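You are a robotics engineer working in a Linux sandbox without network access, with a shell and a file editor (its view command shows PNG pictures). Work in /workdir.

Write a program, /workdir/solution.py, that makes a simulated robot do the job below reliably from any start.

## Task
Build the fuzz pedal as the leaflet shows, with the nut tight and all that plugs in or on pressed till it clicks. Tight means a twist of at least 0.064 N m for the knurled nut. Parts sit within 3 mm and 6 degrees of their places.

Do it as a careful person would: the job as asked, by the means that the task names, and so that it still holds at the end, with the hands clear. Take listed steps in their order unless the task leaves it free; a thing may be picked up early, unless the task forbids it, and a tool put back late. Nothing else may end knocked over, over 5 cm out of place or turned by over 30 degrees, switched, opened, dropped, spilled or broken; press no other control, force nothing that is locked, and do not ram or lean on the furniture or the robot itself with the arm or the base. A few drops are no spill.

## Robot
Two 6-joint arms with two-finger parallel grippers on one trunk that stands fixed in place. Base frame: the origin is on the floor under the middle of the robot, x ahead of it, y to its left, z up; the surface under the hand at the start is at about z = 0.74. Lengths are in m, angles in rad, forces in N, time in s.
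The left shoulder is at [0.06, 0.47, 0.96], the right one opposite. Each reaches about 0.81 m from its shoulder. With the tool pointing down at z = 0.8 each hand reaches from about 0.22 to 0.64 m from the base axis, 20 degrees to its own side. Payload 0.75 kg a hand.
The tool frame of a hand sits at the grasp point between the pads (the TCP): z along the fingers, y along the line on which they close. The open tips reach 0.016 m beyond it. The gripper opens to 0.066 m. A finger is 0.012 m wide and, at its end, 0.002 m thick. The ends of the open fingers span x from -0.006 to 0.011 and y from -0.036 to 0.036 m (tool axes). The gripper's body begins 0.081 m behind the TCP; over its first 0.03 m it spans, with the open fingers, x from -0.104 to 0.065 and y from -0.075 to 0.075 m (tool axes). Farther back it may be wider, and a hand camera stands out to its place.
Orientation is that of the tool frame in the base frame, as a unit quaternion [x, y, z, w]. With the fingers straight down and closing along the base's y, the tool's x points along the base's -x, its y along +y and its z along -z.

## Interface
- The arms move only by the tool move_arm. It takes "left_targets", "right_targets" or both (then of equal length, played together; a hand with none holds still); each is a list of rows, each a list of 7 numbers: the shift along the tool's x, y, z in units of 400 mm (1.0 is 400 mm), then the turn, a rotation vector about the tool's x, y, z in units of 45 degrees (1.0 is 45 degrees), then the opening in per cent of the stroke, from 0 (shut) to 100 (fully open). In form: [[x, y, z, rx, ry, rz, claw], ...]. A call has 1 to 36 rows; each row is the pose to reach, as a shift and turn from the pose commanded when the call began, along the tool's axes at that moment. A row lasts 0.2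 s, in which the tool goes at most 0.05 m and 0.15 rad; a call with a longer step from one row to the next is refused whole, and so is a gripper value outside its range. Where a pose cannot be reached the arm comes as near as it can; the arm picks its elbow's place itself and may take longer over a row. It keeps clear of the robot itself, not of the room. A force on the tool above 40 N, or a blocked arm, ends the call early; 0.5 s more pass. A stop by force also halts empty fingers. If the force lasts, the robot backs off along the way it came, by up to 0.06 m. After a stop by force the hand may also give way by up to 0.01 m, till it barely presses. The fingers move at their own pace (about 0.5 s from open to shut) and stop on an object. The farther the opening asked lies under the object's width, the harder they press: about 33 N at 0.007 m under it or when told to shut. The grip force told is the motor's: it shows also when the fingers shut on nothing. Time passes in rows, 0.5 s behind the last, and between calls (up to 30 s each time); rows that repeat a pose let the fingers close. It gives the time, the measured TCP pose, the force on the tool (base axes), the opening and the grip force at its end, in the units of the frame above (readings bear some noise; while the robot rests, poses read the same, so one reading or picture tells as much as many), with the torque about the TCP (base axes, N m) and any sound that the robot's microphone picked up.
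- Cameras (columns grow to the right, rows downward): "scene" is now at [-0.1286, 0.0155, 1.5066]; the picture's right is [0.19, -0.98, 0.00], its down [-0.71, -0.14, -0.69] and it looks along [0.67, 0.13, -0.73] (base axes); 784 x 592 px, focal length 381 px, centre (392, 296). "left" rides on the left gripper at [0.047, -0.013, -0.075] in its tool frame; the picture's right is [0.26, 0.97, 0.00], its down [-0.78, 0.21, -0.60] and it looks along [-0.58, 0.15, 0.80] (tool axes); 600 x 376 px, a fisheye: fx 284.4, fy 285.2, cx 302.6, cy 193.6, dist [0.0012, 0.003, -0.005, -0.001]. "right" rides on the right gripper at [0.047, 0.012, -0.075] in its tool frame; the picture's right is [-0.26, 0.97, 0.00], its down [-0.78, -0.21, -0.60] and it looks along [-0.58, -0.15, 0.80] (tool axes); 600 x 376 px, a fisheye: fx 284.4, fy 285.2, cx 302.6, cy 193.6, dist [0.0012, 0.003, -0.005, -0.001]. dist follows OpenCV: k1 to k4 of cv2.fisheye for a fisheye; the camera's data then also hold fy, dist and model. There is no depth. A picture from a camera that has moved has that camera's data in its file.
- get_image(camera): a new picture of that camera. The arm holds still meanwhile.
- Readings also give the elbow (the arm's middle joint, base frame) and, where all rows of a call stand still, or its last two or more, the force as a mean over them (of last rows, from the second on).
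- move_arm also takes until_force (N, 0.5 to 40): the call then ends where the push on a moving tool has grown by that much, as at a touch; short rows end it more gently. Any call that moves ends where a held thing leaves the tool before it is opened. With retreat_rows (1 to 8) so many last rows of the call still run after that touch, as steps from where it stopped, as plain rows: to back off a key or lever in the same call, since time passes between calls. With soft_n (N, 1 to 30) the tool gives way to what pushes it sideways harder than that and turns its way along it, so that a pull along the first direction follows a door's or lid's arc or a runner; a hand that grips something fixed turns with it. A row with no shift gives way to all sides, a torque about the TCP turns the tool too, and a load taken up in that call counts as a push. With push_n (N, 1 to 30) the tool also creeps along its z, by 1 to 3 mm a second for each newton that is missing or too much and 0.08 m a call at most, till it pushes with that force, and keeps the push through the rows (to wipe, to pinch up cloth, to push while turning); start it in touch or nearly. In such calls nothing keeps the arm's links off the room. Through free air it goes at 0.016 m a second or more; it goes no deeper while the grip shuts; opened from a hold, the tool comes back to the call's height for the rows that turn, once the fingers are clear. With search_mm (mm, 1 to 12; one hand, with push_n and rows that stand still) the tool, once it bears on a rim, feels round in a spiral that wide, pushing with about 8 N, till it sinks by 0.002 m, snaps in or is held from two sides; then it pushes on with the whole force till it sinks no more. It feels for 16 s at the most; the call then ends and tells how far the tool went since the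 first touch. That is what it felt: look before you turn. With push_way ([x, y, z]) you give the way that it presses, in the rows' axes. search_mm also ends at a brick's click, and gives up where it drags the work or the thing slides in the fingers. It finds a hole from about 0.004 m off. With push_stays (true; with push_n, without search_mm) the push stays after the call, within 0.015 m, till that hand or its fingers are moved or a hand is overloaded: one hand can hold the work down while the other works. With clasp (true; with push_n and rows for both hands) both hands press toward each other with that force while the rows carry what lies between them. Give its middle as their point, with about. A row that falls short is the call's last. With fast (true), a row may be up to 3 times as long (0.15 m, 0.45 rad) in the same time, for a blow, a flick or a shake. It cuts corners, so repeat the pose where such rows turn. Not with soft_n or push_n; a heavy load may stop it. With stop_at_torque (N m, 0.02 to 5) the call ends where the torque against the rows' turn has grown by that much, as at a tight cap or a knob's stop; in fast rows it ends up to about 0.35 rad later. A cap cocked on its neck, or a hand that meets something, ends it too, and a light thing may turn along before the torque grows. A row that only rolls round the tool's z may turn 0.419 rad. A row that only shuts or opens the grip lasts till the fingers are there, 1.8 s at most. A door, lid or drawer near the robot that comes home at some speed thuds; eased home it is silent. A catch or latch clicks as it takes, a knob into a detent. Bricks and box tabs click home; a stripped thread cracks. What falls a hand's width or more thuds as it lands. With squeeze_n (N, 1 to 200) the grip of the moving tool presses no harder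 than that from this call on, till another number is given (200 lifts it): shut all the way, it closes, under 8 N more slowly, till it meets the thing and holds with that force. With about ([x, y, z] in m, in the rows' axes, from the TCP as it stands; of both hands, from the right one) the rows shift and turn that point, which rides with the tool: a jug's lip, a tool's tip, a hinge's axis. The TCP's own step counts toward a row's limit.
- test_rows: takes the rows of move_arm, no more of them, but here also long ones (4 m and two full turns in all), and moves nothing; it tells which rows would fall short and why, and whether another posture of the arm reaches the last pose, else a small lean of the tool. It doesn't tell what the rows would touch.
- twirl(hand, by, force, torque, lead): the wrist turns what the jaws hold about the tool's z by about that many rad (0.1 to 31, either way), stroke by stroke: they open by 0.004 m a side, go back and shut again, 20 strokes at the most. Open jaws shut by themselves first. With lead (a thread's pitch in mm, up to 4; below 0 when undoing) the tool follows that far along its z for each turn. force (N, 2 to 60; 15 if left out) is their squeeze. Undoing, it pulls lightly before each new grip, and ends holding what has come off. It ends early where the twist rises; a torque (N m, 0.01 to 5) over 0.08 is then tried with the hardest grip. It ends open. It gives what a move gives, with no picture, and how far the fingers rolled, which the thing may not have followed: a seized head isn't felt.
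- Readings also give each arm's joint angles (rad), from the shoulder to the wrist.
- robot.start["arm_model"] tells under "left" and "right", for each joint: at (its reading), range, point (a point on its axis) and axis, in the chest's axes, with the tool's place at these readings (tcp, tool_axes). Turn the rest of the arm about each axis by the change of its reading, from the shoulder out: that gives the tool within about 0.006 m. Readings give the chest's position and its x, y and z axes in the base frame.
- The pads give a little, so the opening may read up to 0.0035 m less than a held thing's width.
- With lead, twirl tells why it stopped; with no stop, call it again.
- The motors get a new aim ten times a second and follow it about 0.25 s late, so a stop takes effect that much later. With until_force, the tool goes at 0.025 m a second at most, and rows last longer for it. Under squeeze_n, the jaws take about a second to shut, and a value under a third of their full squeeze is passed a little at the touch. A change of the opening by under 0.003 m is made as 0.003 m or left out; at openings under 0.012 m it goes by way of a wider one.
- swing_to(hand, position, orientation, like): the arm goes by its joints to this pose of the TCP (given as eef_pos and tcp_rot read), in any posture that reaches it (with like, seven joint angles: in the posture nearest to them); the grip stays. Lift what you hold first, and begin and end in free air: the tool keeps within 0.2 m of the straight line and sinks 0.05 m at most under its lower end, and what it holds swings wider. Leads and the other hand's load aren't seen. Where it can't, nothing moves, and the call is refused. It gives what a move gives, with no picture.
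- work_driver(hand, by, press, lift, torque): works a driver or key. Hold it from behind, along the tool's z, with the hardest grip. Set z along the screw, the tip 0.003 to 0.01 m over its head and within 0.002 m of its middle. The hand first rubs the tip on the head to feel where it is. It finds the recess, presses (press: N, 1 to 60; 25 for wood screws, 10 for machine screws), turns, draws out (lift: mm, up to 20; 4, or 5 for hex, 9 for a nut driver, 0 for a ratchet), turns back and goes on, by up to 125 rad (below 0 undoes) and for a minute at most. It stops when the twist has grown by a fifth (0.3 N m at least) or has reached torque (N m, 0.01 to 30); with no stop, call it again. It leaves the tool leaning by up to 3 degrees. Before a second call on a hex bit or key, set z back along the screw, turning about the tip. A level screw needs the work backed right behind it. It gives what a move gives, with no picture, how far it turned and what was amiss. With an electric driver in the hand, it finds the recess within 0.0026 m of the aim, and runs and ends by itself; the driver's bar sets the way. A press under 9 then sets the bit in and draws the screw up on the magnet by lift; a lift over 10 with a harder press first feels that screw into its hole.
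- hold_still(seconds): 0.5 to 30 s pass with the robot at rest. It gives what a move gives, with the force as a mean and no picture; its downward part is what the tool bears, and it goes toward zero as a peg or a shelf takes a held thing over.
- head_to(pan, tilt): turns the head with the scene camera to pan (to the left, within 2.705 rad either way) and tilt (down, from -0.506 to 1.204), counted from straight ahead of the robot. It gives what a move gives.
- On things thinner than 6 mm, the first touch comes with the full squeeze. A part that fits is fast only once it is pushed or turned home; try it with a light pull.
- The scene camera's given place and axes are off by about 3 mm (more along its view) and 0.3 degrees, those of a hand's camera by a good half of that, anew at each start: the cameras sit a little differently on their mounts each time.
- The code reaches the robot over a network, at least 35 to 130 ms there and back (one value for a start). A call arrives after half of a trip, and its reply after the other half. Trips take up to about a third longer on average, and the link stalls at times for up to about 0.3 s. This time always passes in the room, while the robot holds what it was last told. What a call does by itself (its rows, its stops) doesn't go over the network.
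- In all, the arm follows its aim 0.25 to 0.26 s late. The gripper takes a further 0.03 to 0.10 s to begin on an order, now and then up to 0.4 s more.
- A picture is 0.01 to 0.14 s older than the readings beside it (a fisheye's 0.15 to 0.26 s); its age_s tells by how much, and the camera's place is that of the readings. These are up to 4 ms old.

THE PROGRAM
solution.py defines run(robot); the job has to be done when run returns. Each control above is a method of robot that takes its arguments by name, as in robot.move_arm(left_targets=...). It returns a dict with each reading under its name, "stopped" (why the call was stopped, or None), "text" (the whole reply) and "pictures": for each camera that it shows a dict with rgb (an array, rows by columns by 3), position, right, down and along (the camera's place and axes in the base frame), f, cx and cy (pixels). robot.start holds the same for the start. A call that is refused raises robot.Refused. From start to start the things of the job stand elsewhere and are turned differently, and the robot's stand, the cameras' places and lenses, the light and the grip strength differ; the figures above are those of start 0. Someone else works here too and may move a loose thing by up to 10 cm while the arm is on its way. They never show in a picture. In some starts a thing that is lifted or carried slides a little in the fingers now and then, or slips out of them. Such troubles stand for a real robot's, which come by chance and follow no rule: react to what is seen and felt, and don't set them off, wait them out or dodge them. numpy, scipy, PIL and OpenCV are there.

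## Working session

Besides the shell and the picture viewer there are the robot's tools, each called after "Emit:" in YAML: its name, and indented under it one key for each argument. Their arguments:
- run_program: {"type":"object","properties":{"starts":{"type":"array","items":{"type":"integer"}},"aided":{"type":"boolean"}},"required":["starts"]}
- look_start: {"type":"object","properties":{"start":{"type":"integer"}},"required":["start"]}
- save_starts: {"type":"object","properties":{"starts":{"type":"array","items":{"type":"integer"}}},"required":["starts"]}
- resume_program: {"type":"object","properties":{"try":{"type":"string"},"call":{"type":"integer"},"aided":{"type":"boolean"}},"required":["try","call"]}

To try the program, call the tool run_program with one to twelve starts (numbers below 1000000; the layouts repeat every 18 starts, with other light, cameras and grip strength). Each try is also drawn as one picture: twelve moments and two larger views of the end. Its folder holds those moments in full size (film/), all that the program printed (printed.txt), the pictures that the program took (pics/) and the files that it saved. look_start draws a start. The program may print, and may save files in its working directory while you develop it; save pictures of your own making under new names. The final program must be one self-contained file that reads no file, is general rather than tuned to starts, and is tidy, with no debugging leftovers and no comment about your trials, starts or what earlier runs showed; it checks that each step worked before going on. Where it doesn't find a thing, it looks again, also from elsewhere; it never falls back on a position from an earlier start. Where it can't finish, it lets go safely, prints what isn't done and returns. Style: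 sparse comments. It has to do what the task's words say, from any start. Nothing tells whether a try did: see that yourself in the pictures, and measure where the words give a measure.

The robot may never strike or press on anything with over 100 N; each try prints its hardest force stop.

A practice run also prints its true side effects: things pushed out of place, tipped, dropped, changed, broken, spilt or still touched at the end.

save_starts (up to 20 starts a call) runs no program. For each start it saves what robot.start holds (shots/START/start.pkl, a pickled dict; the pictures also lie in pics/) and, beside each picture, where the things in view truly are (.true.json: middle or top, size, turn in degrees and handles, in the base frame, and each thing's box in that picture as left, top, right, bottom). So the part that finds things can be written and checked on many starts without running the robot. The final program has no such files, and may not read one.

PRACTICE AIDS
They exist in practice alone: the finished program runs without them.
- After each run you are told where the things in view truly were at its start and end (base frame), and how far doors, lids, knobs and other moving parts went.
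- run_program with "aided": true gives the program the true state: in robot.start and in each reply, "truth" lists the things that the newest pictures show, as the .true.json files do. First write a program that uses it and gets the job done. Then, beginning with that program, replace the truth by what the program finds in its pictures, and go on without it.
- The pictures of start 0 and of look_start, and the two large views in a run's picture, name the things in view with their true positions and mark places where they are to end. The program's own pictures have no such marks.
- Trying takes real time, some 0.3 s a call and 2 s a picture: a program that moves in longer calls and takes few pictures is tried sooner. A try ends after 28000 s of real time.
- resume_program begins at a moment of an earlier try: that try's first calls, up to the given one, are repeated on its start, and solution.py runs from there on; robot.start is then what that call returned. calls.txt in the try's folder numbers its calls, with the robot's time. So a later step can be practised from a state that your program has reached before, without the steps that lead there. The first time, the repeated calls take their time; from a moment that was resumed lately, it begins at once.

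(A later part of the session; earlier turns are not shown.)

View /workdir/pics/m.png

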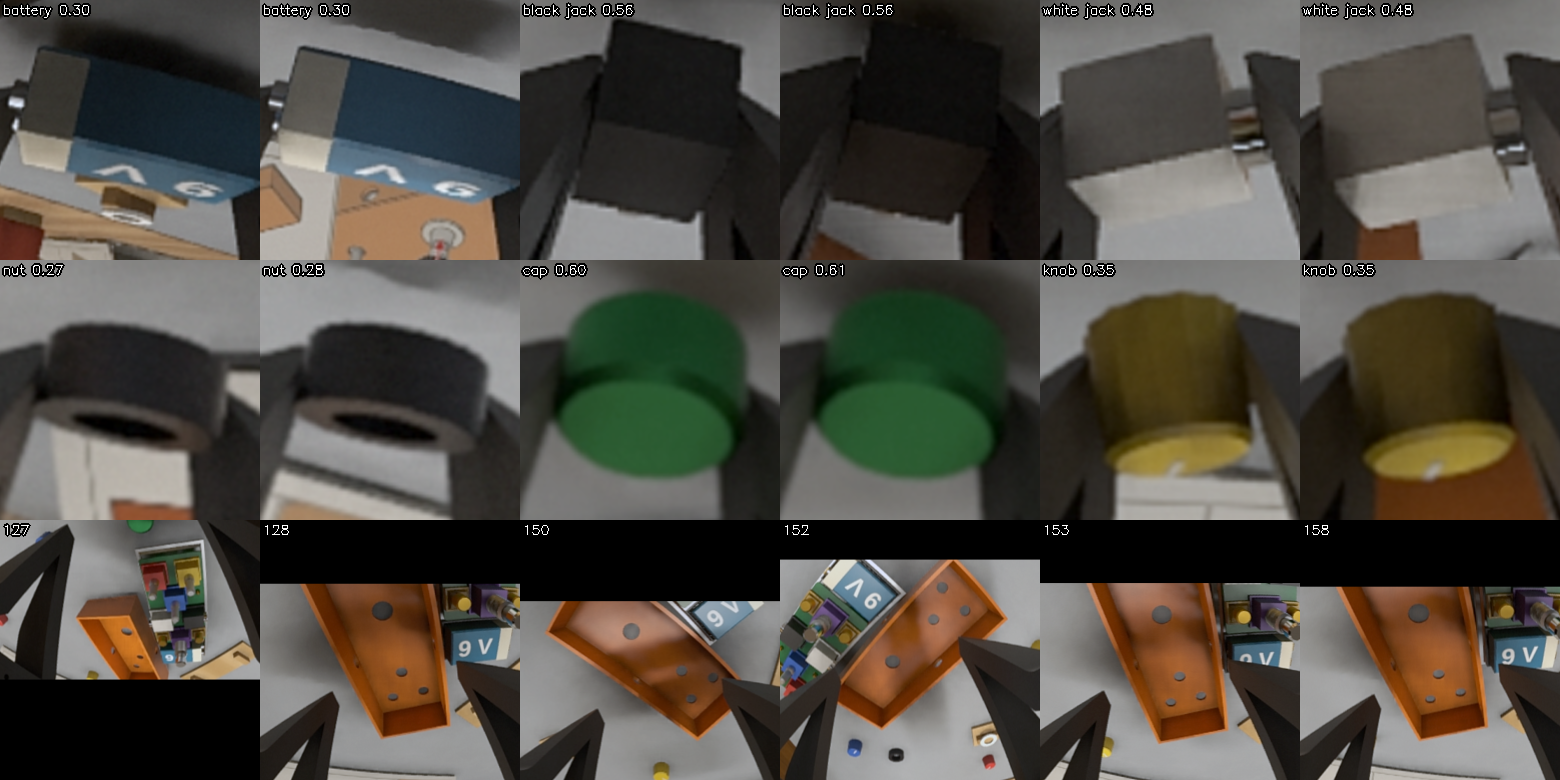

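```bash
cd /workdir && ls src dev && wc src/* && cat src/a_geom.py src/b_model.py src/c_parts.py
```

```text
dev:
L.py
L2.py
at.py
ba.py
bl.npy
bl.py
bl2.py
build.sh
cal.py
cal0.pkl
cal1.pkl
cal2.py
cam.py
cover.py
d1.py
d2.py
d3.py
d4.py
d5.py
d6.py
dbg1.py
dbg2.py
e1.py
e2.py
e3.py
e4.py
e5.py
e6.py
e7.py
exp1.py
film.py
fing.py
fr.py
fr2.py
full.py
h2.py
h3.py
h4.py
harness.py
heights.py
ident.py
jk.py
k.py
kin.py
kn.py
lay.py
lg.sh
mkbench.py
notes.py
nutlib.py
p1.py
par.sh
pics.py
pl.py
pm.py
ptr.py
q.py
q2.py
raw.py
rect.py
rs.sh
sag.py
shape.py
sm.py
sol_048.py
st.py
stf.py
sub.py
t1.py
t2.py
t3.py
t4.py
t5.py
tplan.py
tr.py
ts.py
ts2.py
tsurvey.py
x1.py
x2.py
x3.py
x4.py
x5.py
x6.py
x7.py
x8.py
x9.py
xlib.py
yw.py
yw2.py
zoom.py

src:
a_geom.py
b_model.py
c_parts.py
d_vision.py
e_fit.py
f_arm.py
g_find.py
h_plan.py
i_moves.py
j_job.py
    91    280   1998 src/a_geom.py
   168   1044   7948 src/b_model.py
   153   1243   9033 src/c_parts.py
   198   1411  11132 src/d_vision.py
    97    576   4522 src/e_fit.py
   242   1332  11205 src/f_arm.py
   366   2525  20511 src/g_find.py
   111    597   5369 src/h_plan.py
   276   2042  16052 src/i_moves.py
   606   3344  29835 src/j_job.py
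  2308  14394 117605 total
"""Builds the fuzz pedal with two arms, steering by models of the parts fitted to the camera pictures."""
import copy
import itertools
import re
from contextlib import contextmanager, suppress
from functools import cache, cached_property
from math import atan2, cos, hypot, pi, sin

import cv2
import numpy as np
from scipy import ndimage
from scipy.spatial import ConvexHull
from scipy.spatial.transform import Rotation

MM = 1e-3
DEG = pi / 180
TABLE = 0.74
UP = np.array([0.0, 0.0, 1.0])
HANDS = ("left", "right")


# ---------------------------------------------------------------- geometry

def unit(v):
    v = np.asarray(v, float)
    return v / (np.linalg.norm(v, axis=-1, keepdims=True) + 1e-12)


def rot(v):
    return cv2.Rodrigues(np.array(v, float))[0]


def rotvec(R):
    return Rotation.from_matrix(R).as_rotvec()


def rot_x(a):
    return np.array([[1, 0, 0], [0, cos(a), -sin(a)], [0, sin(a), cos(a)]])


def rot_y(a):
    return np.array([[cos(a), 0, sin(a)], [0, 1, 0], [-sin(a), 0, cos(a)]])


def rot_z(a):
    return np.array([[cos(a), -sin(a), 0], [sin(a), cos(a), 0], [0, 0, 1]])


def pose(p=(0, 0, 0), R=np.eye(3)):
    T = np.eye(4)
    T[:3, :3], T[:3, 3] = R, p
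    return T


def inv(T):
    return pose(-T[:3, :3].T @ T[:3, 3], T[:3, :3].T)


def apply(T, points):
    return np.asarray(points) @ T[:3, :3].T + T[:3, 3]


def nudge(T, d):
    """T shifted by d[:3] and turned by d[3:] about its own origin, in the parent's axes."""
    return pose(T[:3, 3] + d[:3], rot(d[3:]) @ T[:3, :3])


def offset(T, ref):
    """The nudge that takes ref to T."""
    return np.r_[T[:3, 3] - ref[:3, 3], rotvec(T[:3, :3] @ ref[:3, :3].T)]


def raised(T, dz):
    return nudge(T, np.array([0, 0, dz, 0, 0, 0]))


def heading(v):
    return np.arctan2(v[1], v[0])


def wrap(a):
    return (a + pi) % (2 * pi) - pi


def ramp(x, low, high):
    return np.clip((x - low) / (high - low), 0, 1)


def angle_between(a, b):
    return np.arccos(np.clip(unit(a) @ unit(b), -1, 1))


# ---------------------------------------------------------------- solid models (mm)

PALETTE = {
    "table": (130, 130, 130), "finger": (28, 26, 24), "black": (38, 38, 40), "white": (200, 197, 188),
    "steel": (140, 138, 136), "plate": (120, 118, 116), "hole": (60, 60, 60), "red": (160, 42, 36),
    "yellow": (180, 140, 35), "blue": (47, 73, 155), "purple": (95, 55, 135), "green": (35, 140, 60),
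    "board": (45, 100, 58), "gold": (165, 125, 55), "brass": (160, 115, 35), "orange": (205, 100, 40),
    "teal": (32, 85, 122), "cream": (175, 165, 140), "wood": (165, 125, 80), "gap": (110, 110, 110)}
COLOURS = list(PALETTE)


class Prism:
    """A convex solid between two polygons; trust weighs its outline in fits."""

    def __init__(self, low, high, colour, trust=1.0, creases=False, rounding=0.0):
        n = len(low)
        self.colour, self.trust, self.creases, self.rounding = colour, trust, creases, rounding * MM
        self.points = np.vstack([low, high]) * MM
        faces = [[i, (i + 1) % n, (i + 1) % n + n, i + n] for i in range(n)] + [range(n), range(n, 2 * n)]
        self.centre = self.points.mean(0)
        self.radius = np.linalg.norm(self.points - self.centre, axis=1).max()
        planes = []
        for face in faces:
            ring = self.points[list(face)]
            middle = ring.mean(0)
            normal = unit(np.cross(ring - middle, np.roll(ring, -1, 0) - middle).sum(0) / MM ** 2)
            normal *= np.sign(normal @ (middle - self.centre))
            planes.append([*normal, normal @ middle])
        self.planes = np.array(planes)
        self.edges = np.array([e for i in range(n) for e in (
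            (i, (i + 1) % n, i, n), (i + n, (i + 1) % n + n, i, n + 1), (i, i + n, i, (i - 1) % n))])

    def moved(self, T):
        low, high = np.split(apply(T, self.points) / MM, 2)
        return Prism(low, high, self.colour, self.trust, self.creases, self.rounding / MM)


def box(x, y, z0, z1, wx, wy, colour, **kw):
    ring = np.array([[-1, -1], [1, -1], [1, 1], [-1, 1]]) * [wx / 2, wy / 2] + [x, y]
    return Prism(np.c_[ring, [z0] * 4], np.c_[ring, [z1] * 4], colour, **kw)


def disc(x, y, z0, z1, width, colour, top=None, sides=20, turn=np.eye(3), **kw):
    a = np.arange(sides) * 2 * pi / sides
    ring = np.c_[np.cos(a), np.sin(a)] / (1 + np.cos(pi / sides))
    return Prism(np.c_[ring * width + [x, y], [z0] * sides] @ turn.T,
                 np.c_[ring * (top or width) + [x, y], [z1] * sides] @ turn.T, colour, **kw)


def frame(x, y, z0, z1, wx, wy, wall, rim, colour):
    """Four walls that narrow on the inside from wall to rim."""
    def side(k, width, z):
        a, b = (wy / 2, wx / 2) if k % 2 else (wx / 2, wy / 2)
        return np.array([[a, -b, z], [a, b, z], [a - width, b - width, z], [a - width, width - b, z]]) @ rot_z(k * pi / 2).T + [x, y, 0]

    return [Prism(side(k, wall, z0), side(k, rim, z1), colour) for k in range(4)]


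class Model:
    """A set of prisms, packed for ray casting and for sampling its edges."""

    def __init__(self, prisms):
        self.prisms = prisms
        first = np.cumsum([0] + [len(p.points) for p in prisms])
        self.points = np.vstack([p.points for p in prisms])
        self.edges = np.vstack([p.edges[:, :2] + k for p, k in zip(prisms, first)])
        self.normals = np.vstack([p.planes[p.edges[:, 2:], :3] for p in prisms])
        self.owner = np.concatenate([[i] * len(p.edges) for i, p in enumerate(prisms)])
        most = max(len(p.planes) for p in prisms)
        self.planes = np.array([np.resize(p.planes, (most, 4)) for p in prisms])
        self.centres = np.array([p.centre for p in prisms])
        self.radii = np.array([p.radius for p in prisms])
        self.colours = np.array([COLOURS.index(p.colour) for p in prisms])
        self.trust = np.array([p.trust for p in prisms])
        self.creases = np.array([p.creases for p in prisms])
        self.rounding = np.array([p.rounding for p in prisms])
        self.low, self.high = self.points.min(0), self.points.max(0)
        self.centre = (self.low + self.high) / 2
        self.radius = np.linalg.norm(self.points - self.centre, axis=1).max()

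    @cached_property
    def lattice(self):
        """Points that fill the model's bounding box."""
        axes = [np.linspace(a, b, int((b - a) / 0.012) + 2) for a, b in zip(self.low, self.high)]
        return np.stack(np.meshgrid(*axes), -1).reshape(-1, 3)

    @cached_property
    def aspects(self):
        """For directions all round, the points that show from there on an even grid, and their colours (-1: none)."""
        k = np.arange(120) + 0.5
        ways = unit(np.c_[np.cos(2.4 * k), np.sin(2.4 * k), np.tan(np.arcsin(k / 60 - 1))])
        steps = np.linspace(-1, 1, 34 if self.radius > 0.04 else 20) * self.radius
        seen = []
        for way in ways:
            eye, across = self.centre + way, np.linalg.svd(way[None])[2][1:]
            rays = unit(grid(steps, steps) @ across - way)
            depth, prism = self.cast(eye, rays)
            seen.append(np.c_[eye + rays * np.minimum(depth, 2)[:, None], self.colours[prism]][prism >= 0])
        most = max(len(points) for points in seen)
        seen = np.array([np.r_[points, np.full((most - len(points), 4), -1)] for points in seen])
        return ways, seen[..., :3], seen[..., 3].astype(int)

    def cast(self, origin, rays):
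        """Depth and prism index (-1: none) of each ray's first hit."""
        depth, index = np.full(len(rays), np.inf), np.full(len(rays), -1)
        to = self.centres - origin
        ray, k = np.nonzero((to ** 2).sum(1) - np.maximum(rays @ to.T, 0) ** 2 < self.radii ** 2)
        if len(ray):
            gap = (self.planes[..., 3] - self.planes[..., :3] @ origin)[k]
            slope = np.einsum("nkj,nj->nk", self.planes[k, :, :3], rays[ray])
            t = gap / np.where(slope == 0, 1e-12, slope)
            enter, leave = np.where(slope < 0, t, 0).max(1), np.where(slope >= 0, t, np.inf).min(1)
            hit = np.nonzero(enter < leave)[0]
            hit = hit[np.argsort(-enter[hit])]
            depth[ray[hit]], index[ray[hit]] = enter[hit], k[hit]
        return depth, index

    def distance(self, points):
        """How far each point lies outside the model; never more than it truly does."""
        return (np.einsum("kfj,nj->nkf", self.planes[..., :3], points) - self.planes[..., 3]).max(2).min(1)


class Placed:
    def shift(self, step):
        self.T = nudge(self.T, step)


class Body(Placed):
    """A model at a pose."""

    def __init__(self, name, model, T):
        self.name, self.model, self.T, self.traced = name, model, T, None

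    @property
    def centre(self):
        return apply(self.T, self.model.centre)

    def at(self, T):
        return Body(self.name, self.model, T)

    @property
    def points(self):
        return apply(self.T, self.model.points)

    def gap_to(self, points):
        """How far points lie beside what it covers of the table."""
        if self.traced is not self.T:
            self.traced, self.sides = self.T, ConvexHull(self.points[:, :2]).equations
        return (points[..., :2] @ self.sides[:, :2].T + self.sides[:, 2]).max(-1)

    def distance(self, points):
        return self.model.distance(apply(inv(self.T), points))


def cast(bodies, origin, rays):
    """Depth, body index and prism index of each ray's first hit."""
    depth, which, prism = np.full(len(rays), np.inf), np.full(len(rays), -1), np.full(len(rays), -1)
    for i, body in enumerate(bodies):
        to = body.centre - origin
        near = np.nonzero(to @ to - np.maximum(rays @ to, 0) ** 2 < body.model.radius ** 2)[0]
        if len(near):
            d, k = body.model.cast(apply(inv(body.T), origin), rays[near] @ body.T[:3, :3])
            nearer = d < depth[near]
            near = near[nearer]
            depth[near], which[near], prism[near] = d[nearer], i, k[nearer]
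    return depth, which, prism



# ---------------------------------------------------------------- the kit (mm; +y is the pedal's knob end)

SOLID = dict(creases=True, rounding=0.4)
BOARD_Y, BOARD_Z, COVER_Z = 15.5, 14.0, 5.0
SOCKETS = {"red pot": (-13.5, 38.5, 20.8, 20.8), "yellow pot": (13.5, 38.5, 20.8, 20.8),
           "blue pot": (0, 14.5, 20.8, 20.8), "white jack": (-14.5, -9.5, 22.8, 19.8),
           "black jack": (14.5, -9.5, 22.8, 19.8), "switch": (0, -37.5, 21.8, 21.8),
           "transistor 1": (-18.5, -37.5, 14.8, 14.8), "transistor 2": (18.5, -37.5, 14.8, 14.8)}
UPRIGHT, UPSIDE_DOWN = np.eye(3), rot_x(pi)


class Hold:
    """Where fingers may pinch a part: along one of its axes or any way round (None), tips by depths under centre.

    play is by how many degrees the part may sit askew between them.
    """

    def __init__(self, centre, axis, width, depths, merit=0.0, play=1.0):
        self.centre, self.axis, self.width = np.array(centre) * MM, axis, width * MM
        self.depths, self.merit, self.play = np.array(depths) * MM, merit, play


class Part:
    """A kind of part: its model, its holds, its place on the base, and the ways it can lie on the table.

    area is that of its key colour in mm2; turns counts its equivalent turns about its axis (0: round);
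    it is let go drop mm over its place, and meets what takes it entry mm over that.
    """

    def __init__(self, prisms, key, area, holds, place=(0, 0, 0), entry=0.0, yaw=0.0, turns=1, rests=(UPRIGHT,),
                 drop=0.0, clicks=True):
        self.model, self.key, self.area, self.holds, self.turns, self.rests = Model(prisms), key, area, holds, turns, rests
        self.place, self.entry, self.drop, self.clicks = pose(np.array(place) * MM, rot_z(yaw)), entry * MM, drop * MM, clicks


def base_prisms():
    posts = [(s * 20, y) for s in (-1, 1) for y in (61.1, 30, -30.2)] + [(0, 6), (0, -22)]
    return ([box(0, 0, 0, 4.7, 60, 146, "plate", trust=0), box(0, 0, 4.7, COVER_Z, 60, 146, "steel", trust=0.4),
             box(0, 0, COVER_Z, 8, 53.8, 140.2, "plate", trust=0.3)] +
            frame(0, -54.8, 8, 12.4, 52.6, 30.5, 1.8, 1.5, "black") +
            [disc(y, -x, 8, BOARD_Z, 7.2, "brass", sides=6, turn=rot_z(pi / 2)) for x, y in posts] +
            [disc(s * 20, 30, BOARD_Z, 19.6, 3.9, "brass", top=3.4, sides=8) for s in (-1, 1)] +
            [box(25.1, -54.8 + s * 6.4, 8, 20, 0.8, 5.8, "brass", trust=0.5) for s in (-1, 1)])


def board_prisms():
    colours = {"switch": "purple", "transistor": "gold"}
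    prisms = [box(0, 0, 0, 2, 52, 105, "board")]
    for name, (x, y, wx, wy) in SOCKETS.items():
        prisms += frame(x, y, 2, 5.8, wx, wy, 2.25, 1.5, colours.get(name.split()[0], name.split()[0]))
    return prisms + [disc(s * 20, 14.5, 2, 2.05, 4.8, "hole", sides=10, trust=0.5) for s in (-1, 1)]


def cover_prisms():
    holes = [(-13.5, 54, 8), (13.5, 54, 8), (0, 30, 8), (0, -22, 12.5)]
    return [box(0, 0, 0, 30, 60, 146, "orange", **SOLID)] + [disc(x, y, 30, 30.05, w, "hole") for x, y, w in holes]


def make_kit():
    def socket(name, z=BOARD_Z + 2):
        return SOCKETS[name][0], SOCKETS[name][1] + BOARD_Y, z

    def ring(z0, z1, width, colour, **kw):
        return [disc(0, 0, z0, z1, width, colour, **kw), disc(0, 0, z1, z1 + 0.05, 12.5, "gap")]

    def square(z, width, depths, **kw):
        return [Hold((0, 0, z), axis, width, depths, **kw) for axis in (0, 1)]

    def lengthwise(length, depth):
        return [Hold((0, 0, length / 2), 2, length, [depth, depth - 2.5], -1)]

    on_side, on_face = rot_y(pi / 2), (rot_x(pi / 2), rot_x(-pi / 2))
    kit = {
        "base": Part(base_prisms(), "brass", 40,
                     [Hold((0, -3, 3.5), 0, 60, [2.5]), Hold((0, -8, 11), 1, 35.8, [2], -0.3)]),
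        "battery": Part([box(-4.85, 0, 0, 17, 35.3, 26, "teal", **SOLID), box(17.65, 0, 0, 17, 9.7, 26, "cream", **SOLID)] +
                        [box(24, s * 6.4, 5.5, 11.5, 3, 6, "steel", trust=0) for s in (-1, 1)], "teal", 900,
                        [Hold((0, 0, 11), 1, 26, [5.5, 3]), Hold((1.5, 0, 8.5), 0, 48, [3], -1)],
                        (-1.5, -54.8, 8), 4.4, rests=(UPRIGHT, *on_face)),
        "board": Part(board_prisms(), "board", 3000,
                      [Hold((0, y, 1), 0, 52, [3.5], -abs(y) / 30) for y in (0, 14, -9)] + [Hold((0, -7, 3), 0, 52, [2], -1.5)],
                      (0, BOARD_Y, BOARD_Z), 6),
        "switch": Part([box(0, 0, 0, 15, 17, 17, "purple", **SOLID), disc(0, 0, 15, 28.5, 11.6, "steel", trust=0.3),
                        disc(0, 0, 28.5, 34.5, 7, "steel", trust=0, sides=8), disc(0, 0, 34.5, 41, 9.4, "steel", trust=0.3)],
                       "purple", 380, square(8.5, 17, [5.5, 3.5, 1.5]) + lengthwise(41, 4), socket("switch"), 3.8, turns=4,
                       rests=(rot_y(98 * DEG), UPRIGHT)),
        "cover": Part(cover_prisms(), "orange", 9000, [Hold((0, y, 22), 0, 60, [8], -abs(y) / 40) for y in (0, -20, 20)],
                      (0, 0, COVER_Z), 26, clicks=False),
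        "washer": Part(ring(0, 1.6, 22, "white"), "white", 240,
                       [Hold((0, 0, 0.8), None, 22, [depth], merit) for depth, merit in ((4, 0), (0.3, -3))],
                       socket("switch", COVER_Z + 30), 18, turns=0, drop=4.5, clicks=False),
        "nut": Part(ring(0, 8, 20.6, "black"), "black", 280, [Hold((0, 0, 4.5), None, 20.6, [3])],
                    socket("switch", COVER_Z + 33), 9.5, turns=0, rests=(UPRIGHT, on_side), drop=9.5, clicks=False),
        "cap": Part([disc(0, 0, 0, 10.6, 21, "green"), disc(0, 0, 10.6, 12.1, 21, "green", top=18.8, creases=True)],
                    "green", 380, [Hold((0, 0, 7), None, 21, [4])], socket("switch", 51), 6, turns=0, rests=(UPRIGHT, on_side))}
    for name in ("transistor 1", "transistor 2"):
        kit[name] = Part([box(0, 0, 0, 5.6, 10, 10, "gold", **SOLID), disc(0, 0, 5.6, 14, 8.8, "brass", sides=16, rounding=0.6)],
                         "gold", 150, square(5.5, 10, [4, 3]) + square(8.5, 8.8, [2], play=4) + lengthwise(14, 3),
                         socket(name), 3.8, turns=4, rests=(rot_y(93 * DEG), UPRIGHT, UPSIDE_DOWN))
    for colour, yaw in (("white", pi), ("black", 0)):
        kit[f"{colour} jack"] = Part(
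            [box(0, 0, 0, 15, 18, 15, colour, **SOLID), disc(-7.5, 0, 9, 12.2, 7.6, "steel", turn=on_side, sides=10, trust=0.3)],
            colour, 320, [Hold((0, 0, 8), 1, 15, [5, 3, 1]), Hold((1.6, 0, 8), 0, 21.2, [5], -1)], socket(f"{colour} jack"), 3.8, yaw,
            rests=(UPRIGHT, rot_y(-pi / 2)))
    for colour in ("blue", "yellow", "red"):
        kit[f"{colour} pot"] = Part(
            [box(0, 0, 0, 14, 16, 16, colour, **SOLID), disc(0, 0, 14, 20, 7.2, "steel", sides=12, trust=0.3),
             disc(0, 0, 20, 34, 6.2, "steel", sides=12, trust=0.3)],
            colour, 340, square(8, 16, [5, 3, 1]) + lengthwise(34, 5), socket(f"{colour} pot"), 3.8, turns=4,
            rests=(on_side, UPRIGHT))
        kit[f"{colour} knob"] = Part(
            [disc(0, 0, 0, 15.2, 18.6, colour, top=16.9), disc(0, 0, 15.2, 16, 16.9, colour, top=15.4)],
            colour, 340, [Hold((0, 0, 9), None, 18.2, [7, 5, 3])], socket(f"{colour} pot", 37), 13, rests=(UPRIGHT, rot_y(93 * DEG)))
    return kit


KIT = make_kit()
STANDS = {"washer": Model([box(0, 0, -13, -10, 36, 36, "wood", trust=0.5), box(0, 0, -10, 0, 8, 28, "wood", creases=True)]),
          "board": Model([box(0, 0, -13, -10, 66, 119, "wood", trust=0.3), box(0, 0, -10, 0, 36, 111, "gap", trust=0)])}
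ON_STAND = {name: Part(KIT[name].model.prisms + stand.prisms, KIT[name].key, KIT[name].area, [], turns=KIT[name].turns or 2)
            for name, stand in STANDS.items()}


def grid(*axes):
    return np.stack(np.meshgrid(*axes), -1).reshape(-1, len(axes))


# What tells a part's turn where its outline does not: points on it, how they stand out, and the turns to try.
MARKS = {"knob": (grid([0], np.linspace(2.5, 6.5, 9), [16]) * MM, lambda look: -np.hypot(look[:, 0], look[:, 1]), 120),
         "jack": (grid([12], np.linspace(-5, 5, 15), [11]) * MM, lambda look: np.abs(np.diff(look[:, 2])) - 0.055, 2),
         "washer": (np.vstack([grid([-4, 4], np.linspace(-13, 13, 14), [-2, -5, -8]),
                               grid([-3, 0, 3], [-14, 14], [-2, -5, -8])]) * MM, lambda look: -look[:, 2], 4)}


def finger_model(s):
    def section(x0, x1, y0, y1, z):
        return np.array([[x0, s * y0, z], [x1, s * y0, z], [x1, s * y1, z], [x0, s * y1, z]])

    a = np.arange(12) * pi / 6
    knuckle = np.c_[19.5 + 10 * np.cos(a), 0 * a, -53 + 10 * np.sin(a)]
    return Model([Prism(section(-1.7, 8.2, -0.1, 1.45, 16.6), section(-23, 20.2, 5.8, 28, -43.5), "finger"),
                  Prism(knuckle + [0, s * 6, 0], knuckle + [0, s * 25, 0], "finger", trust=0),
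                  box(3, s * 17, -90, -43, 46, 22, "finger", trust=0)])


FINGERS = {s: finger_model(s) for s in (-1, 1)}
FINGERTIP = np.array([3.25, 0, 16.6]) * MM


def fingers(gap):
    return [Body(f"finger {s}", model, pose([0, s * gap / 2, 0])) for s, model in FINGERS.items()]
```

```bash
cd /workdir && cat src/d_vision.py src/e_fit.py
```

```text
# ---------------------------------------------------------------- pictures and model fitting

def tint(rgb):
    """Two log colour ratios and the log brightness."""
    c = np.log(np.maximum(rgb, 0) + 8.0)
    return np.stack([c[..., 0] - c[..., 1], (c[..., 0] + c[..., 1]) / 2 - c[..., 2], c.mean(-1)], -1)


TINTS = tint(np.array(list(PALETTE.values()), float))
BARE, FINGER_COLOUR, BLACK, WHITE = (COLOURS.index(c) for c in ("table", "finger", "black", "white"))


def agreement(look, colour):
    """How well (-1 to 1) pixels of View.look go with a colour of the palette."""
    a, b, level = look[..., 0], look[..., 1], look[..., 2]
    name, (ta, tb, _) = COLOURS[colour], TINTS[colour]
    vivid = ramp(np.hypot(a, b), *((0.5, 0.8) if name == "orange" else (0.13, 0.33)))
    if name == "gap":
        return np.full_like(a, 0.4)
    if hypot(ta, tb) > 0.4:
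        return 2 * vivid * np.exp(-(wrap(np.arctan2(b, a) - atan2(tb, ta)) / (17 * DEG)) ** 2) - 1
    if name == "hole":
        return 2 * ramp(-level, 0, 0.6) - 1
    if name == "black":
        return 2 * ramp(-level, 0.1, 0.55) * (1 - vivid) - 1
    if name in ("white", "cream"):
        return 1.5 * ramp(level, -0.05, 0.25) * (1 - ramp(np.hypot(a, b), 0.3, 0.5)) - 0.5
    if name == "steel":
        return (1.6 * ramp(look[..., 3], 0.03, 0.12) - 0.6) * (1 - vivid) - 0.3 * vivid
    return 0.4 - 1.4 * vivid


class View(Placed):
    """A picture with its camera's pose T; riders are bodies given in the camera's frame."""

    def __init__(self, picture, balance=(1.0, 1.0, 1.0)):
        axes = np.array([picture[k] for k in ("right", "down", "along")], float).T
        self.T = pose(picture["position"], Rotation.from_matrix(axes).as_matrix())
        self.focal = np.array([picture["f"], picture.get("fy", picture["f"])])
        self.middle = np.array([picture["cx"], picture["cy"]]) - 0.5
        self.dist = picture.get("dist")
        self.picture, self.raw, self.balance = picture, picture["rgb"], np.float32(balance)
        self.size = np.array(self.raw.shape[1::-1])
        self.riders, self.others = [], []

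    def bend(self, theta):
        k = self.dist
        return 1 + theta ** 2 * (k[0] + theta ** 2 * (k[1] + theta ** 2 * (k[2] + theta ** 2 * k[3])))

    def project(self, points):
        x = (np.asarray(points) - self.T[:3, 3]) @ self.T[:3, :3]
        if self.dist is None:
            return self.middle + self.focal * x[..., :2] / np.maximum(x[..., 2:], 1e-3)
        r = np.hypot(x[..., 0], x[..., 1])[..., None] + 1e-12
        theta = np.minimum(np.arctan2(r, x[..., 2:]), 1.6)
        return self.middle + self.focal * x[..., :2] / r * theta * self.bend(theta)

    def rays(self, uv):
        x = (np.asarray(uv, float) - self.middle) / self.focal
        if self.dist is None:
            return unit(np.concatenate([x, np.ones_like(x[..., :1])], -1)) @ self.T[:3, :3].T
        r = theta = np.hypot(x[..., 0], x[..., 1])[..., None] + 1e-12
        for _ in range(3):
            theta = r / self.bend(theta)
        return np.concatenate([x / r * np.sin(theta), np.cos(theta)], -1) @ self.T[:3, :3].T

    def on_level(self, uv, z):
        rays = self.rays(uv)
        return self.T[:3, 3] + rays * (z - self.T[2, 3]) / np.minimum(rays[..., 2:], -1e-3)

    def inside(self, uv, margin=3):
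        ok = ((uv > margin) & (uv < self.size - 1 - margin)).all(-1)
        return ok if self.dist is None else ok & (np.linalg.norm(uv - self.middle, axis=-1) < 0.97 * self.focal[0] - margin)

    def sample(self, uv):
        uv = np.float32(uv)
        x0, y0 = np.clip(uv.reshape(-1, 2).min(0) - 3, 0, self.size - 4).astype(int)
        x1, y1 = np.maximum(uv.reshape(-1, 2).max(0) + 4, [x0 + 4, y0 + 4]).astype(int)
        return cv2.remap(np.float32(self.raw[y0:y1, x0:x1]), uv[..., 0] - np.float32(x0), uv[..., 1] - np.float32(y0),
                         cv2.INTER_CUBIC, borderMode=cv2.BORDER_REPLICATE) * self.balance

    def blockers(self):
        return [b.at(self.T @ b.T) for b in self.riders] + self.others

    @cached_property
    def clear(self):
        """The pixels that show neither the lens's rim nor the fingers."""
        uv = np.stack(np.meshgrid(np.arange(1.5, self.size[0], 4), np.arange(1.5, self.size[1], 4)), -1)
        free = cast(self.riders, np.zeros(3), self.rays(uv.reshape(-1, 2)) @ self.T[:3, :3])[1] < 0
        free = cv2.erode(np.uint8(free.reshape(uv.shape[:2]) & self.inside(uv, 0)), np.ones((3, 3), np.uint8))
        return cv2.resize(free, tuple(self.size), interpolation=cv2.INTER_NEAREST) > 0

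    @cached_property
    def look(self):
        """Per pixel: two colour ratios, brightness against the table nearby, and roughness."""
        look = tint(cv2.GaussianBlur(np.float32(self.raw), (0, 0), 0.6) * self.balance)
        level = look[::4, ::4, 2]
        grey = np.float32(self.clear[::4, ::4] & (np.hypot(look[::4, ::4, 0], look[::4, ::4, 1]) < 0.2))
        weight, spread = grey, 0.022 * self.focal[0] / max(self.T[2, 3] - TABLE, 0.12) / 4
        for _ in range(3):
            table = (cv2.GaussianBlur(level * weight, (0, 0), spread) + 5e-3) / (cv2.GaussianBlur(weight, (0, 0), spread) + 1e-3)
            weight = grey / (1 + ((level - table) / 0.15) ** 4)
        level = look[..., 2].copy()
        look[..., 2] -= cv2.resize(table, tuple(self.size))
        return np.dstack([look, cv2.GaussianBlur(np.abs(level - cv2.GaussianBlur(level, (0, 0), 2)), (0, 0), 0.8)])

    def colours_at(self, bodies, uv):
        """Depth, body index, prism index and colour index that the models predict at these pixels."""
        bodies = list(bodies) + self.blockers()
        depth, which, prism = cast(bodies, self.T[:3, 3], self.rays(uv))
        colour = np.full(len(uv), BARE)
        for i in np.unique(which[which >= 0]):
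            colour[which == i] = bodies[i].model.colours[prism[which == i]]
        return depth, which, prism, colour


class Outline:
    """Points on the edges of a body that a view can see, with the colours expected on either side."""

    def __init__(self, view, body, scene, spacing=2.5):
        self.view, self.body, model = view, body, body.model
        eye = apply(inv(body.T), view.T[:3, 3])
        facing = np.einsum("efj,ej->ef", model.normals, eye - model.points[model.edges[:, 0]]) > 0
        sharp = (model.normals[:, 0] * model.normals[:, 1]).sum(1) < 0.7
        crease = facing.all(1) & sharp & model.creases[model.owner]
        edge = np.nonzero((facing[:, 0] != facing[:, 1]) | crease)[0]
        ends = view.project(apply(body.T, model.points))[model.edges[edge]]
        length = np.minimum(np.linalg.norm(ends[:, 1] - ends[:, 0], axis=1), 500) + 1e-9
        total = np.cumsum(length)
        along = np.arange(spacing / 2, total[-1], spacing)
        k = np.searchsorted(total, along)
        edge, share = edge[k], 1 - (total[k] - along) / length[k]
        a, b = model.points[model.edges[edge]].transpose(1, 0, 2)
        points = a + (b - a) * share[:, None]
        world = apply(body.T, points)
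        uv = view.project(world)
        outward = model.normals[edge].sum(1)
        grazing = unit(np.where(crease[edge, None], outward, np.cross(b - a, points - eye)))
        grazing *= np.sign((grazing * outward).sum(1))[:, None]
        rounded = points + (model.rounding[model.owner] * sharp)[edge, None] * (grazing - outward)
        normal = unit(view.project(apply(body.T, points + (b - a) * 0.01)) - uv)[:, ::-1] * [1, -1]
        inward = view.project(apply(body.T, points + (model.centres[model.owner[edge]] - points) * 0.01)) - uv
        normal *= -np.sign((normal * inward).sum(1))[:, None]
        keep = np.nonzero(view.inside(uv))[0]
        edge, share, points, world, uv, normal = (v[keep] for v in (edge, share, rounded, world, uv, normal))
        n = len(uv)
        scene = [body] + [s for s in scene if s.name != body.name]
        depth, which, prism, colour = view.colours_at(scene, np.vstack([uv - 0.4 * normal, uv + 0.9 * normal]))
        range_ = np.linalg.norm(world - view.T[:3, 3], axis=1)
        crease = crease[edge]
        keep = (which[:n] == 0) & (prism[:n] == model.owner[edge]) & (colour[n:] != FINGER_COLOUR)
        keep &= (crease | (colour[:n] != colour[n:])) & ((depth[n:] > range_ * 0.985) | (which[n:] == 0))
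        keep &= model.trust[model.owner[edge]] > 0
        self.edge, self.share, self.points, self.normal = (v[keep] for v in (edge, share, points, normal))
        self.uv = view.project(apply(body.T, self.points))
        self.inner, self.outer = colour[:n][keep], colour[n:][keep]
        self.trust = model.trust[model.owner[self.edge]] * np.where(crease[keep], 0.5, 1.0)

    def responses(self, reach, shift=0.0):
        """Offsets along the normals, the gradient there, and how well it fits the expected change of colour."""
        t = np.arange(-reach - 1.5, reach + 1.6, 0.5)
        line = (self.uv + shift)[:, None] + t[:, None] * self.normal[:, None]
        side = self.normal[:, None, ::-1] * [0.8, -0.8]
        rgb = self.view.sample(np.vstack([line - side, line, line + side])).reshape(3, *line.shape[:2], 3).mean(0)
        gradient = np.linalg.norm(rgb[:, 4:-2] - rgb[:, 2:-4], axis=-1)
        level = rgb.mean(-1)
        strength = gradient / (20 + (level[:, 6:] + level[:, :-6]) / 2)
        look = tint(rgb) * [1, 1, 0.3]
        change = look[:, :-6] - look[:, 6:]
        expected = (TINTS[self.inner] - TINTS[self.outer]) * [1, 1, 0.3]
        agree = np.einsum("ntc,nc->nt", change, unit(expected)) / (np.linalg.norm(change, axis=-1) + 0.03)
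        coloured = np.linalg.norm(expected[:, :2], axis=1) > 0.3
        dark = (self.inner == BLACK) != (self.outer == BLACK)
        floor = np.where(coloured, 0.0, np.where(dark, 0.3, 0.8))[:, None]
        return t[3:-3], gradient, np.clip(1.4 * agree, floor, 1) * strength ** 2 / (strength ** 2 + 0.1 ** 2)

    def match(self, reach):
        """For each point the offset of the picture's edge, and the match's quality."""
        t, gradient, score = self.responses(reach + 0.5)
        peak = (gradient[:, 1:-1] >= gradient[:, :-2]) & (gradient[:, 1:-1] > gradient[:, 2:])
        merit = peak * score[:, 1:-1] * np.exp(-(t[1:-1] / reach) ** 2) * gradient[:, 1:-1] ** 0.5
        i, k = np.arange(len(merit)), merit.argmax(1) + 1
        a, b, c = gradient[i, k - 1], gradient[i, k], gradient[i, k + 1]
        self.miss = t[k] + np.clip(0.25 * (a - c) / np.minimum(a - 2 * b + c, -1e-6), -0.25, 0.25)
        self.quality = score[i, k] * (merit.max(1) > 0)

    def support(self):
        """The share of the outline that the picture confirms."""
        return (self.trust * self.quality * np.exp(-(self.miss / 0.9) ** 2)).sum() / (self.trust.sum() + 1e-9)

    def slopes(self):
        """World points, and how far each edge point moves along its normal per metre in the world."""
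        world = apply(self.body.T, self.points)
        uv = self.view.project(world)
        moved = self.view.project(world[:, None] + np.eye(3) * 1e-5) - uv[:, None]
        return world, np.einsum("nkc,nc->nk", moved, self.normal) / 1e-5, ((uv - self.uv) * self.normal).sum(1)


class Fit:
    """Moves bodies and cameras until the models' edges lie on the pictures' edges."""

    def __init__(self, scene=()):
        self.scene, self.nodes, self.priors, self.pairs, self.outlines = list(scene), [], [], [], []

    def free(self, node, shift, turn, parent=None, mean=None, axes=np.eye(3)):
        """Lets node move about mean (its pose in parent), with spreads in mm and degrees along axes."""
        if node not in self.nodes:
            self.nodes.append(node)
        if mean is None:
            mean = node.T if parent is None else inv(parent.T) @ node.T
        spread = np.r_[np.ones(3) * shift * MM, np.ones(3) * turn * DEG]
        self.priors.append((node, parent, mean, np.kron(np.eye(2), axes.T) / spread[:, None]))
        return self

    def see(self, views, bodies):
        self.pairs += itertools.product(views, bodies)
        return self

    def trace(self, reach):
        bodies = list({b.name: b for b in self.scene + [b for _, b in self.pairs]}.values())
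        self.outlines = [Outline(view, body, bodies) for view, body in self.pairs]
        self.outlines = [o for o in self.outlines if len(o.uv) >= 6]
        for outline in self.outlines:
            outline.match(reach)

    def columns(self, node):
        return slice(6 * self.nodes.index(node), 6 * self.nodes.index(node) + 6)

    def edge_rows(self, outline, scale):
        world, slope, moved = outline.slopes()
        nodes = [node for node in (outline.body, outline.view) if node in self.nodes]
        J = np.hstack([np.c_[slope, np.cross(world - node.T[:3, 3], slope)] * (1 if node is outline.body else -1)
                       for node in nodes])
        miss = outline.miss - moved
        weight = outline.trust * outline.quality / (1 + (miss / scale) ** 2) ** 2
        weight /= 0.45 ** 2 * (1 + weight.sum() / 200)
        return np.r_[tuple(self.columns(node) for node in nodes)], J, miss, weight

    def prior_rows(self, node, parent, mean, root):
        base = np.eye(4) if parent is None else parent.T
        turn = base[:3, :3].T
        J = np.zeros((6, 6 * len(self.nodes)))
        J[:, self.columns(node)] = np.kron(np.eye(2), turn)
        if parent in self.nodes:
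            block = -np.kron(np.eye(2), turn)
            block[:3, 3:] = turn @ np.cross(np.eye(3), node.T[:3, 3] - base[:3, 3])
            J[:, self.columns(parent)] = block
        return root @ J, -root @ offset(inv(base) @ node.T, mean)

    def normal_equations(self, scale):
        H, g = np.zeros((6 * len(self.nodes),) * 2), np.zeros(6 * len(self.nodes))
        for prior in self.priors:
            J, miss = self.prior_rows(*prior)
            H, g = H + J.T @ J, g + J.T @ miss
        for outline in self.outlines:
            k, J, miss, weight = self.edge_rows(outline, scale)
            # Blur swells or shrinks a whole outline alike; that must not pass for a change of distance.
            swell, total = J.T @ weight, weight.sum() + 1 / 0.15 ** 2
            H[np.ix_(k, k)] += (J.T * weight) @ J - np.outer(swell, swell) / total
            g[k] += J.T @ (weight * miss) - swell * (weight @ miss) / total
        return H, g

    def step(self, scale):
        self.information, g = self.normal_equations(scale)
        step = np.linalg.solve(self.information, g)
        for node in self.nodes:
            node.shift(step[self.columns(node)])

    def solve(self, reaches=(4, 2.5, 1.5, 1.5)):
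        for reach in reaches:
            self.trace(reach)
            for scale in (1.0, 0.7, 0.55):
                self.step(scale * reach)
        self.trace(1.5)
        return self

    def support(self, body=None, view=None):
        chosen = [o for o in self.outlines if body in (None, o.body) and view in (None, o.view)]
        return sum(o.support() * o.trust.sum() for o in chosen) / (sum(o.trust.sum() for o in chosen) + 4)


def best_shift(outlines, reach):
    """The shift in the picture, in pixels, that lays these outlines of one view best on its edges."""
    steps = np.arange(-reach, reach + 0.1)
    shifts = np.stack(np.meshgrid(steps, steps), -1).reshape(-1, 2)
    total, count = np.zeros(len(shifts)), 1e-9
    for outline in outlines:
        t, _, score = outline.responses(1.5 * reach)
        k = np.rint((outline.normal @ shifts.T - t[0]) * 2).astype(int)
        total += outline.trust @ np.take_along_axis(score, k, 1)
        count += outline.trust.sum()
    total = total / count - 0.1 * (shifts ** 2).sum(1) / reach ** 2
    return shifts[total.argmax()]
```

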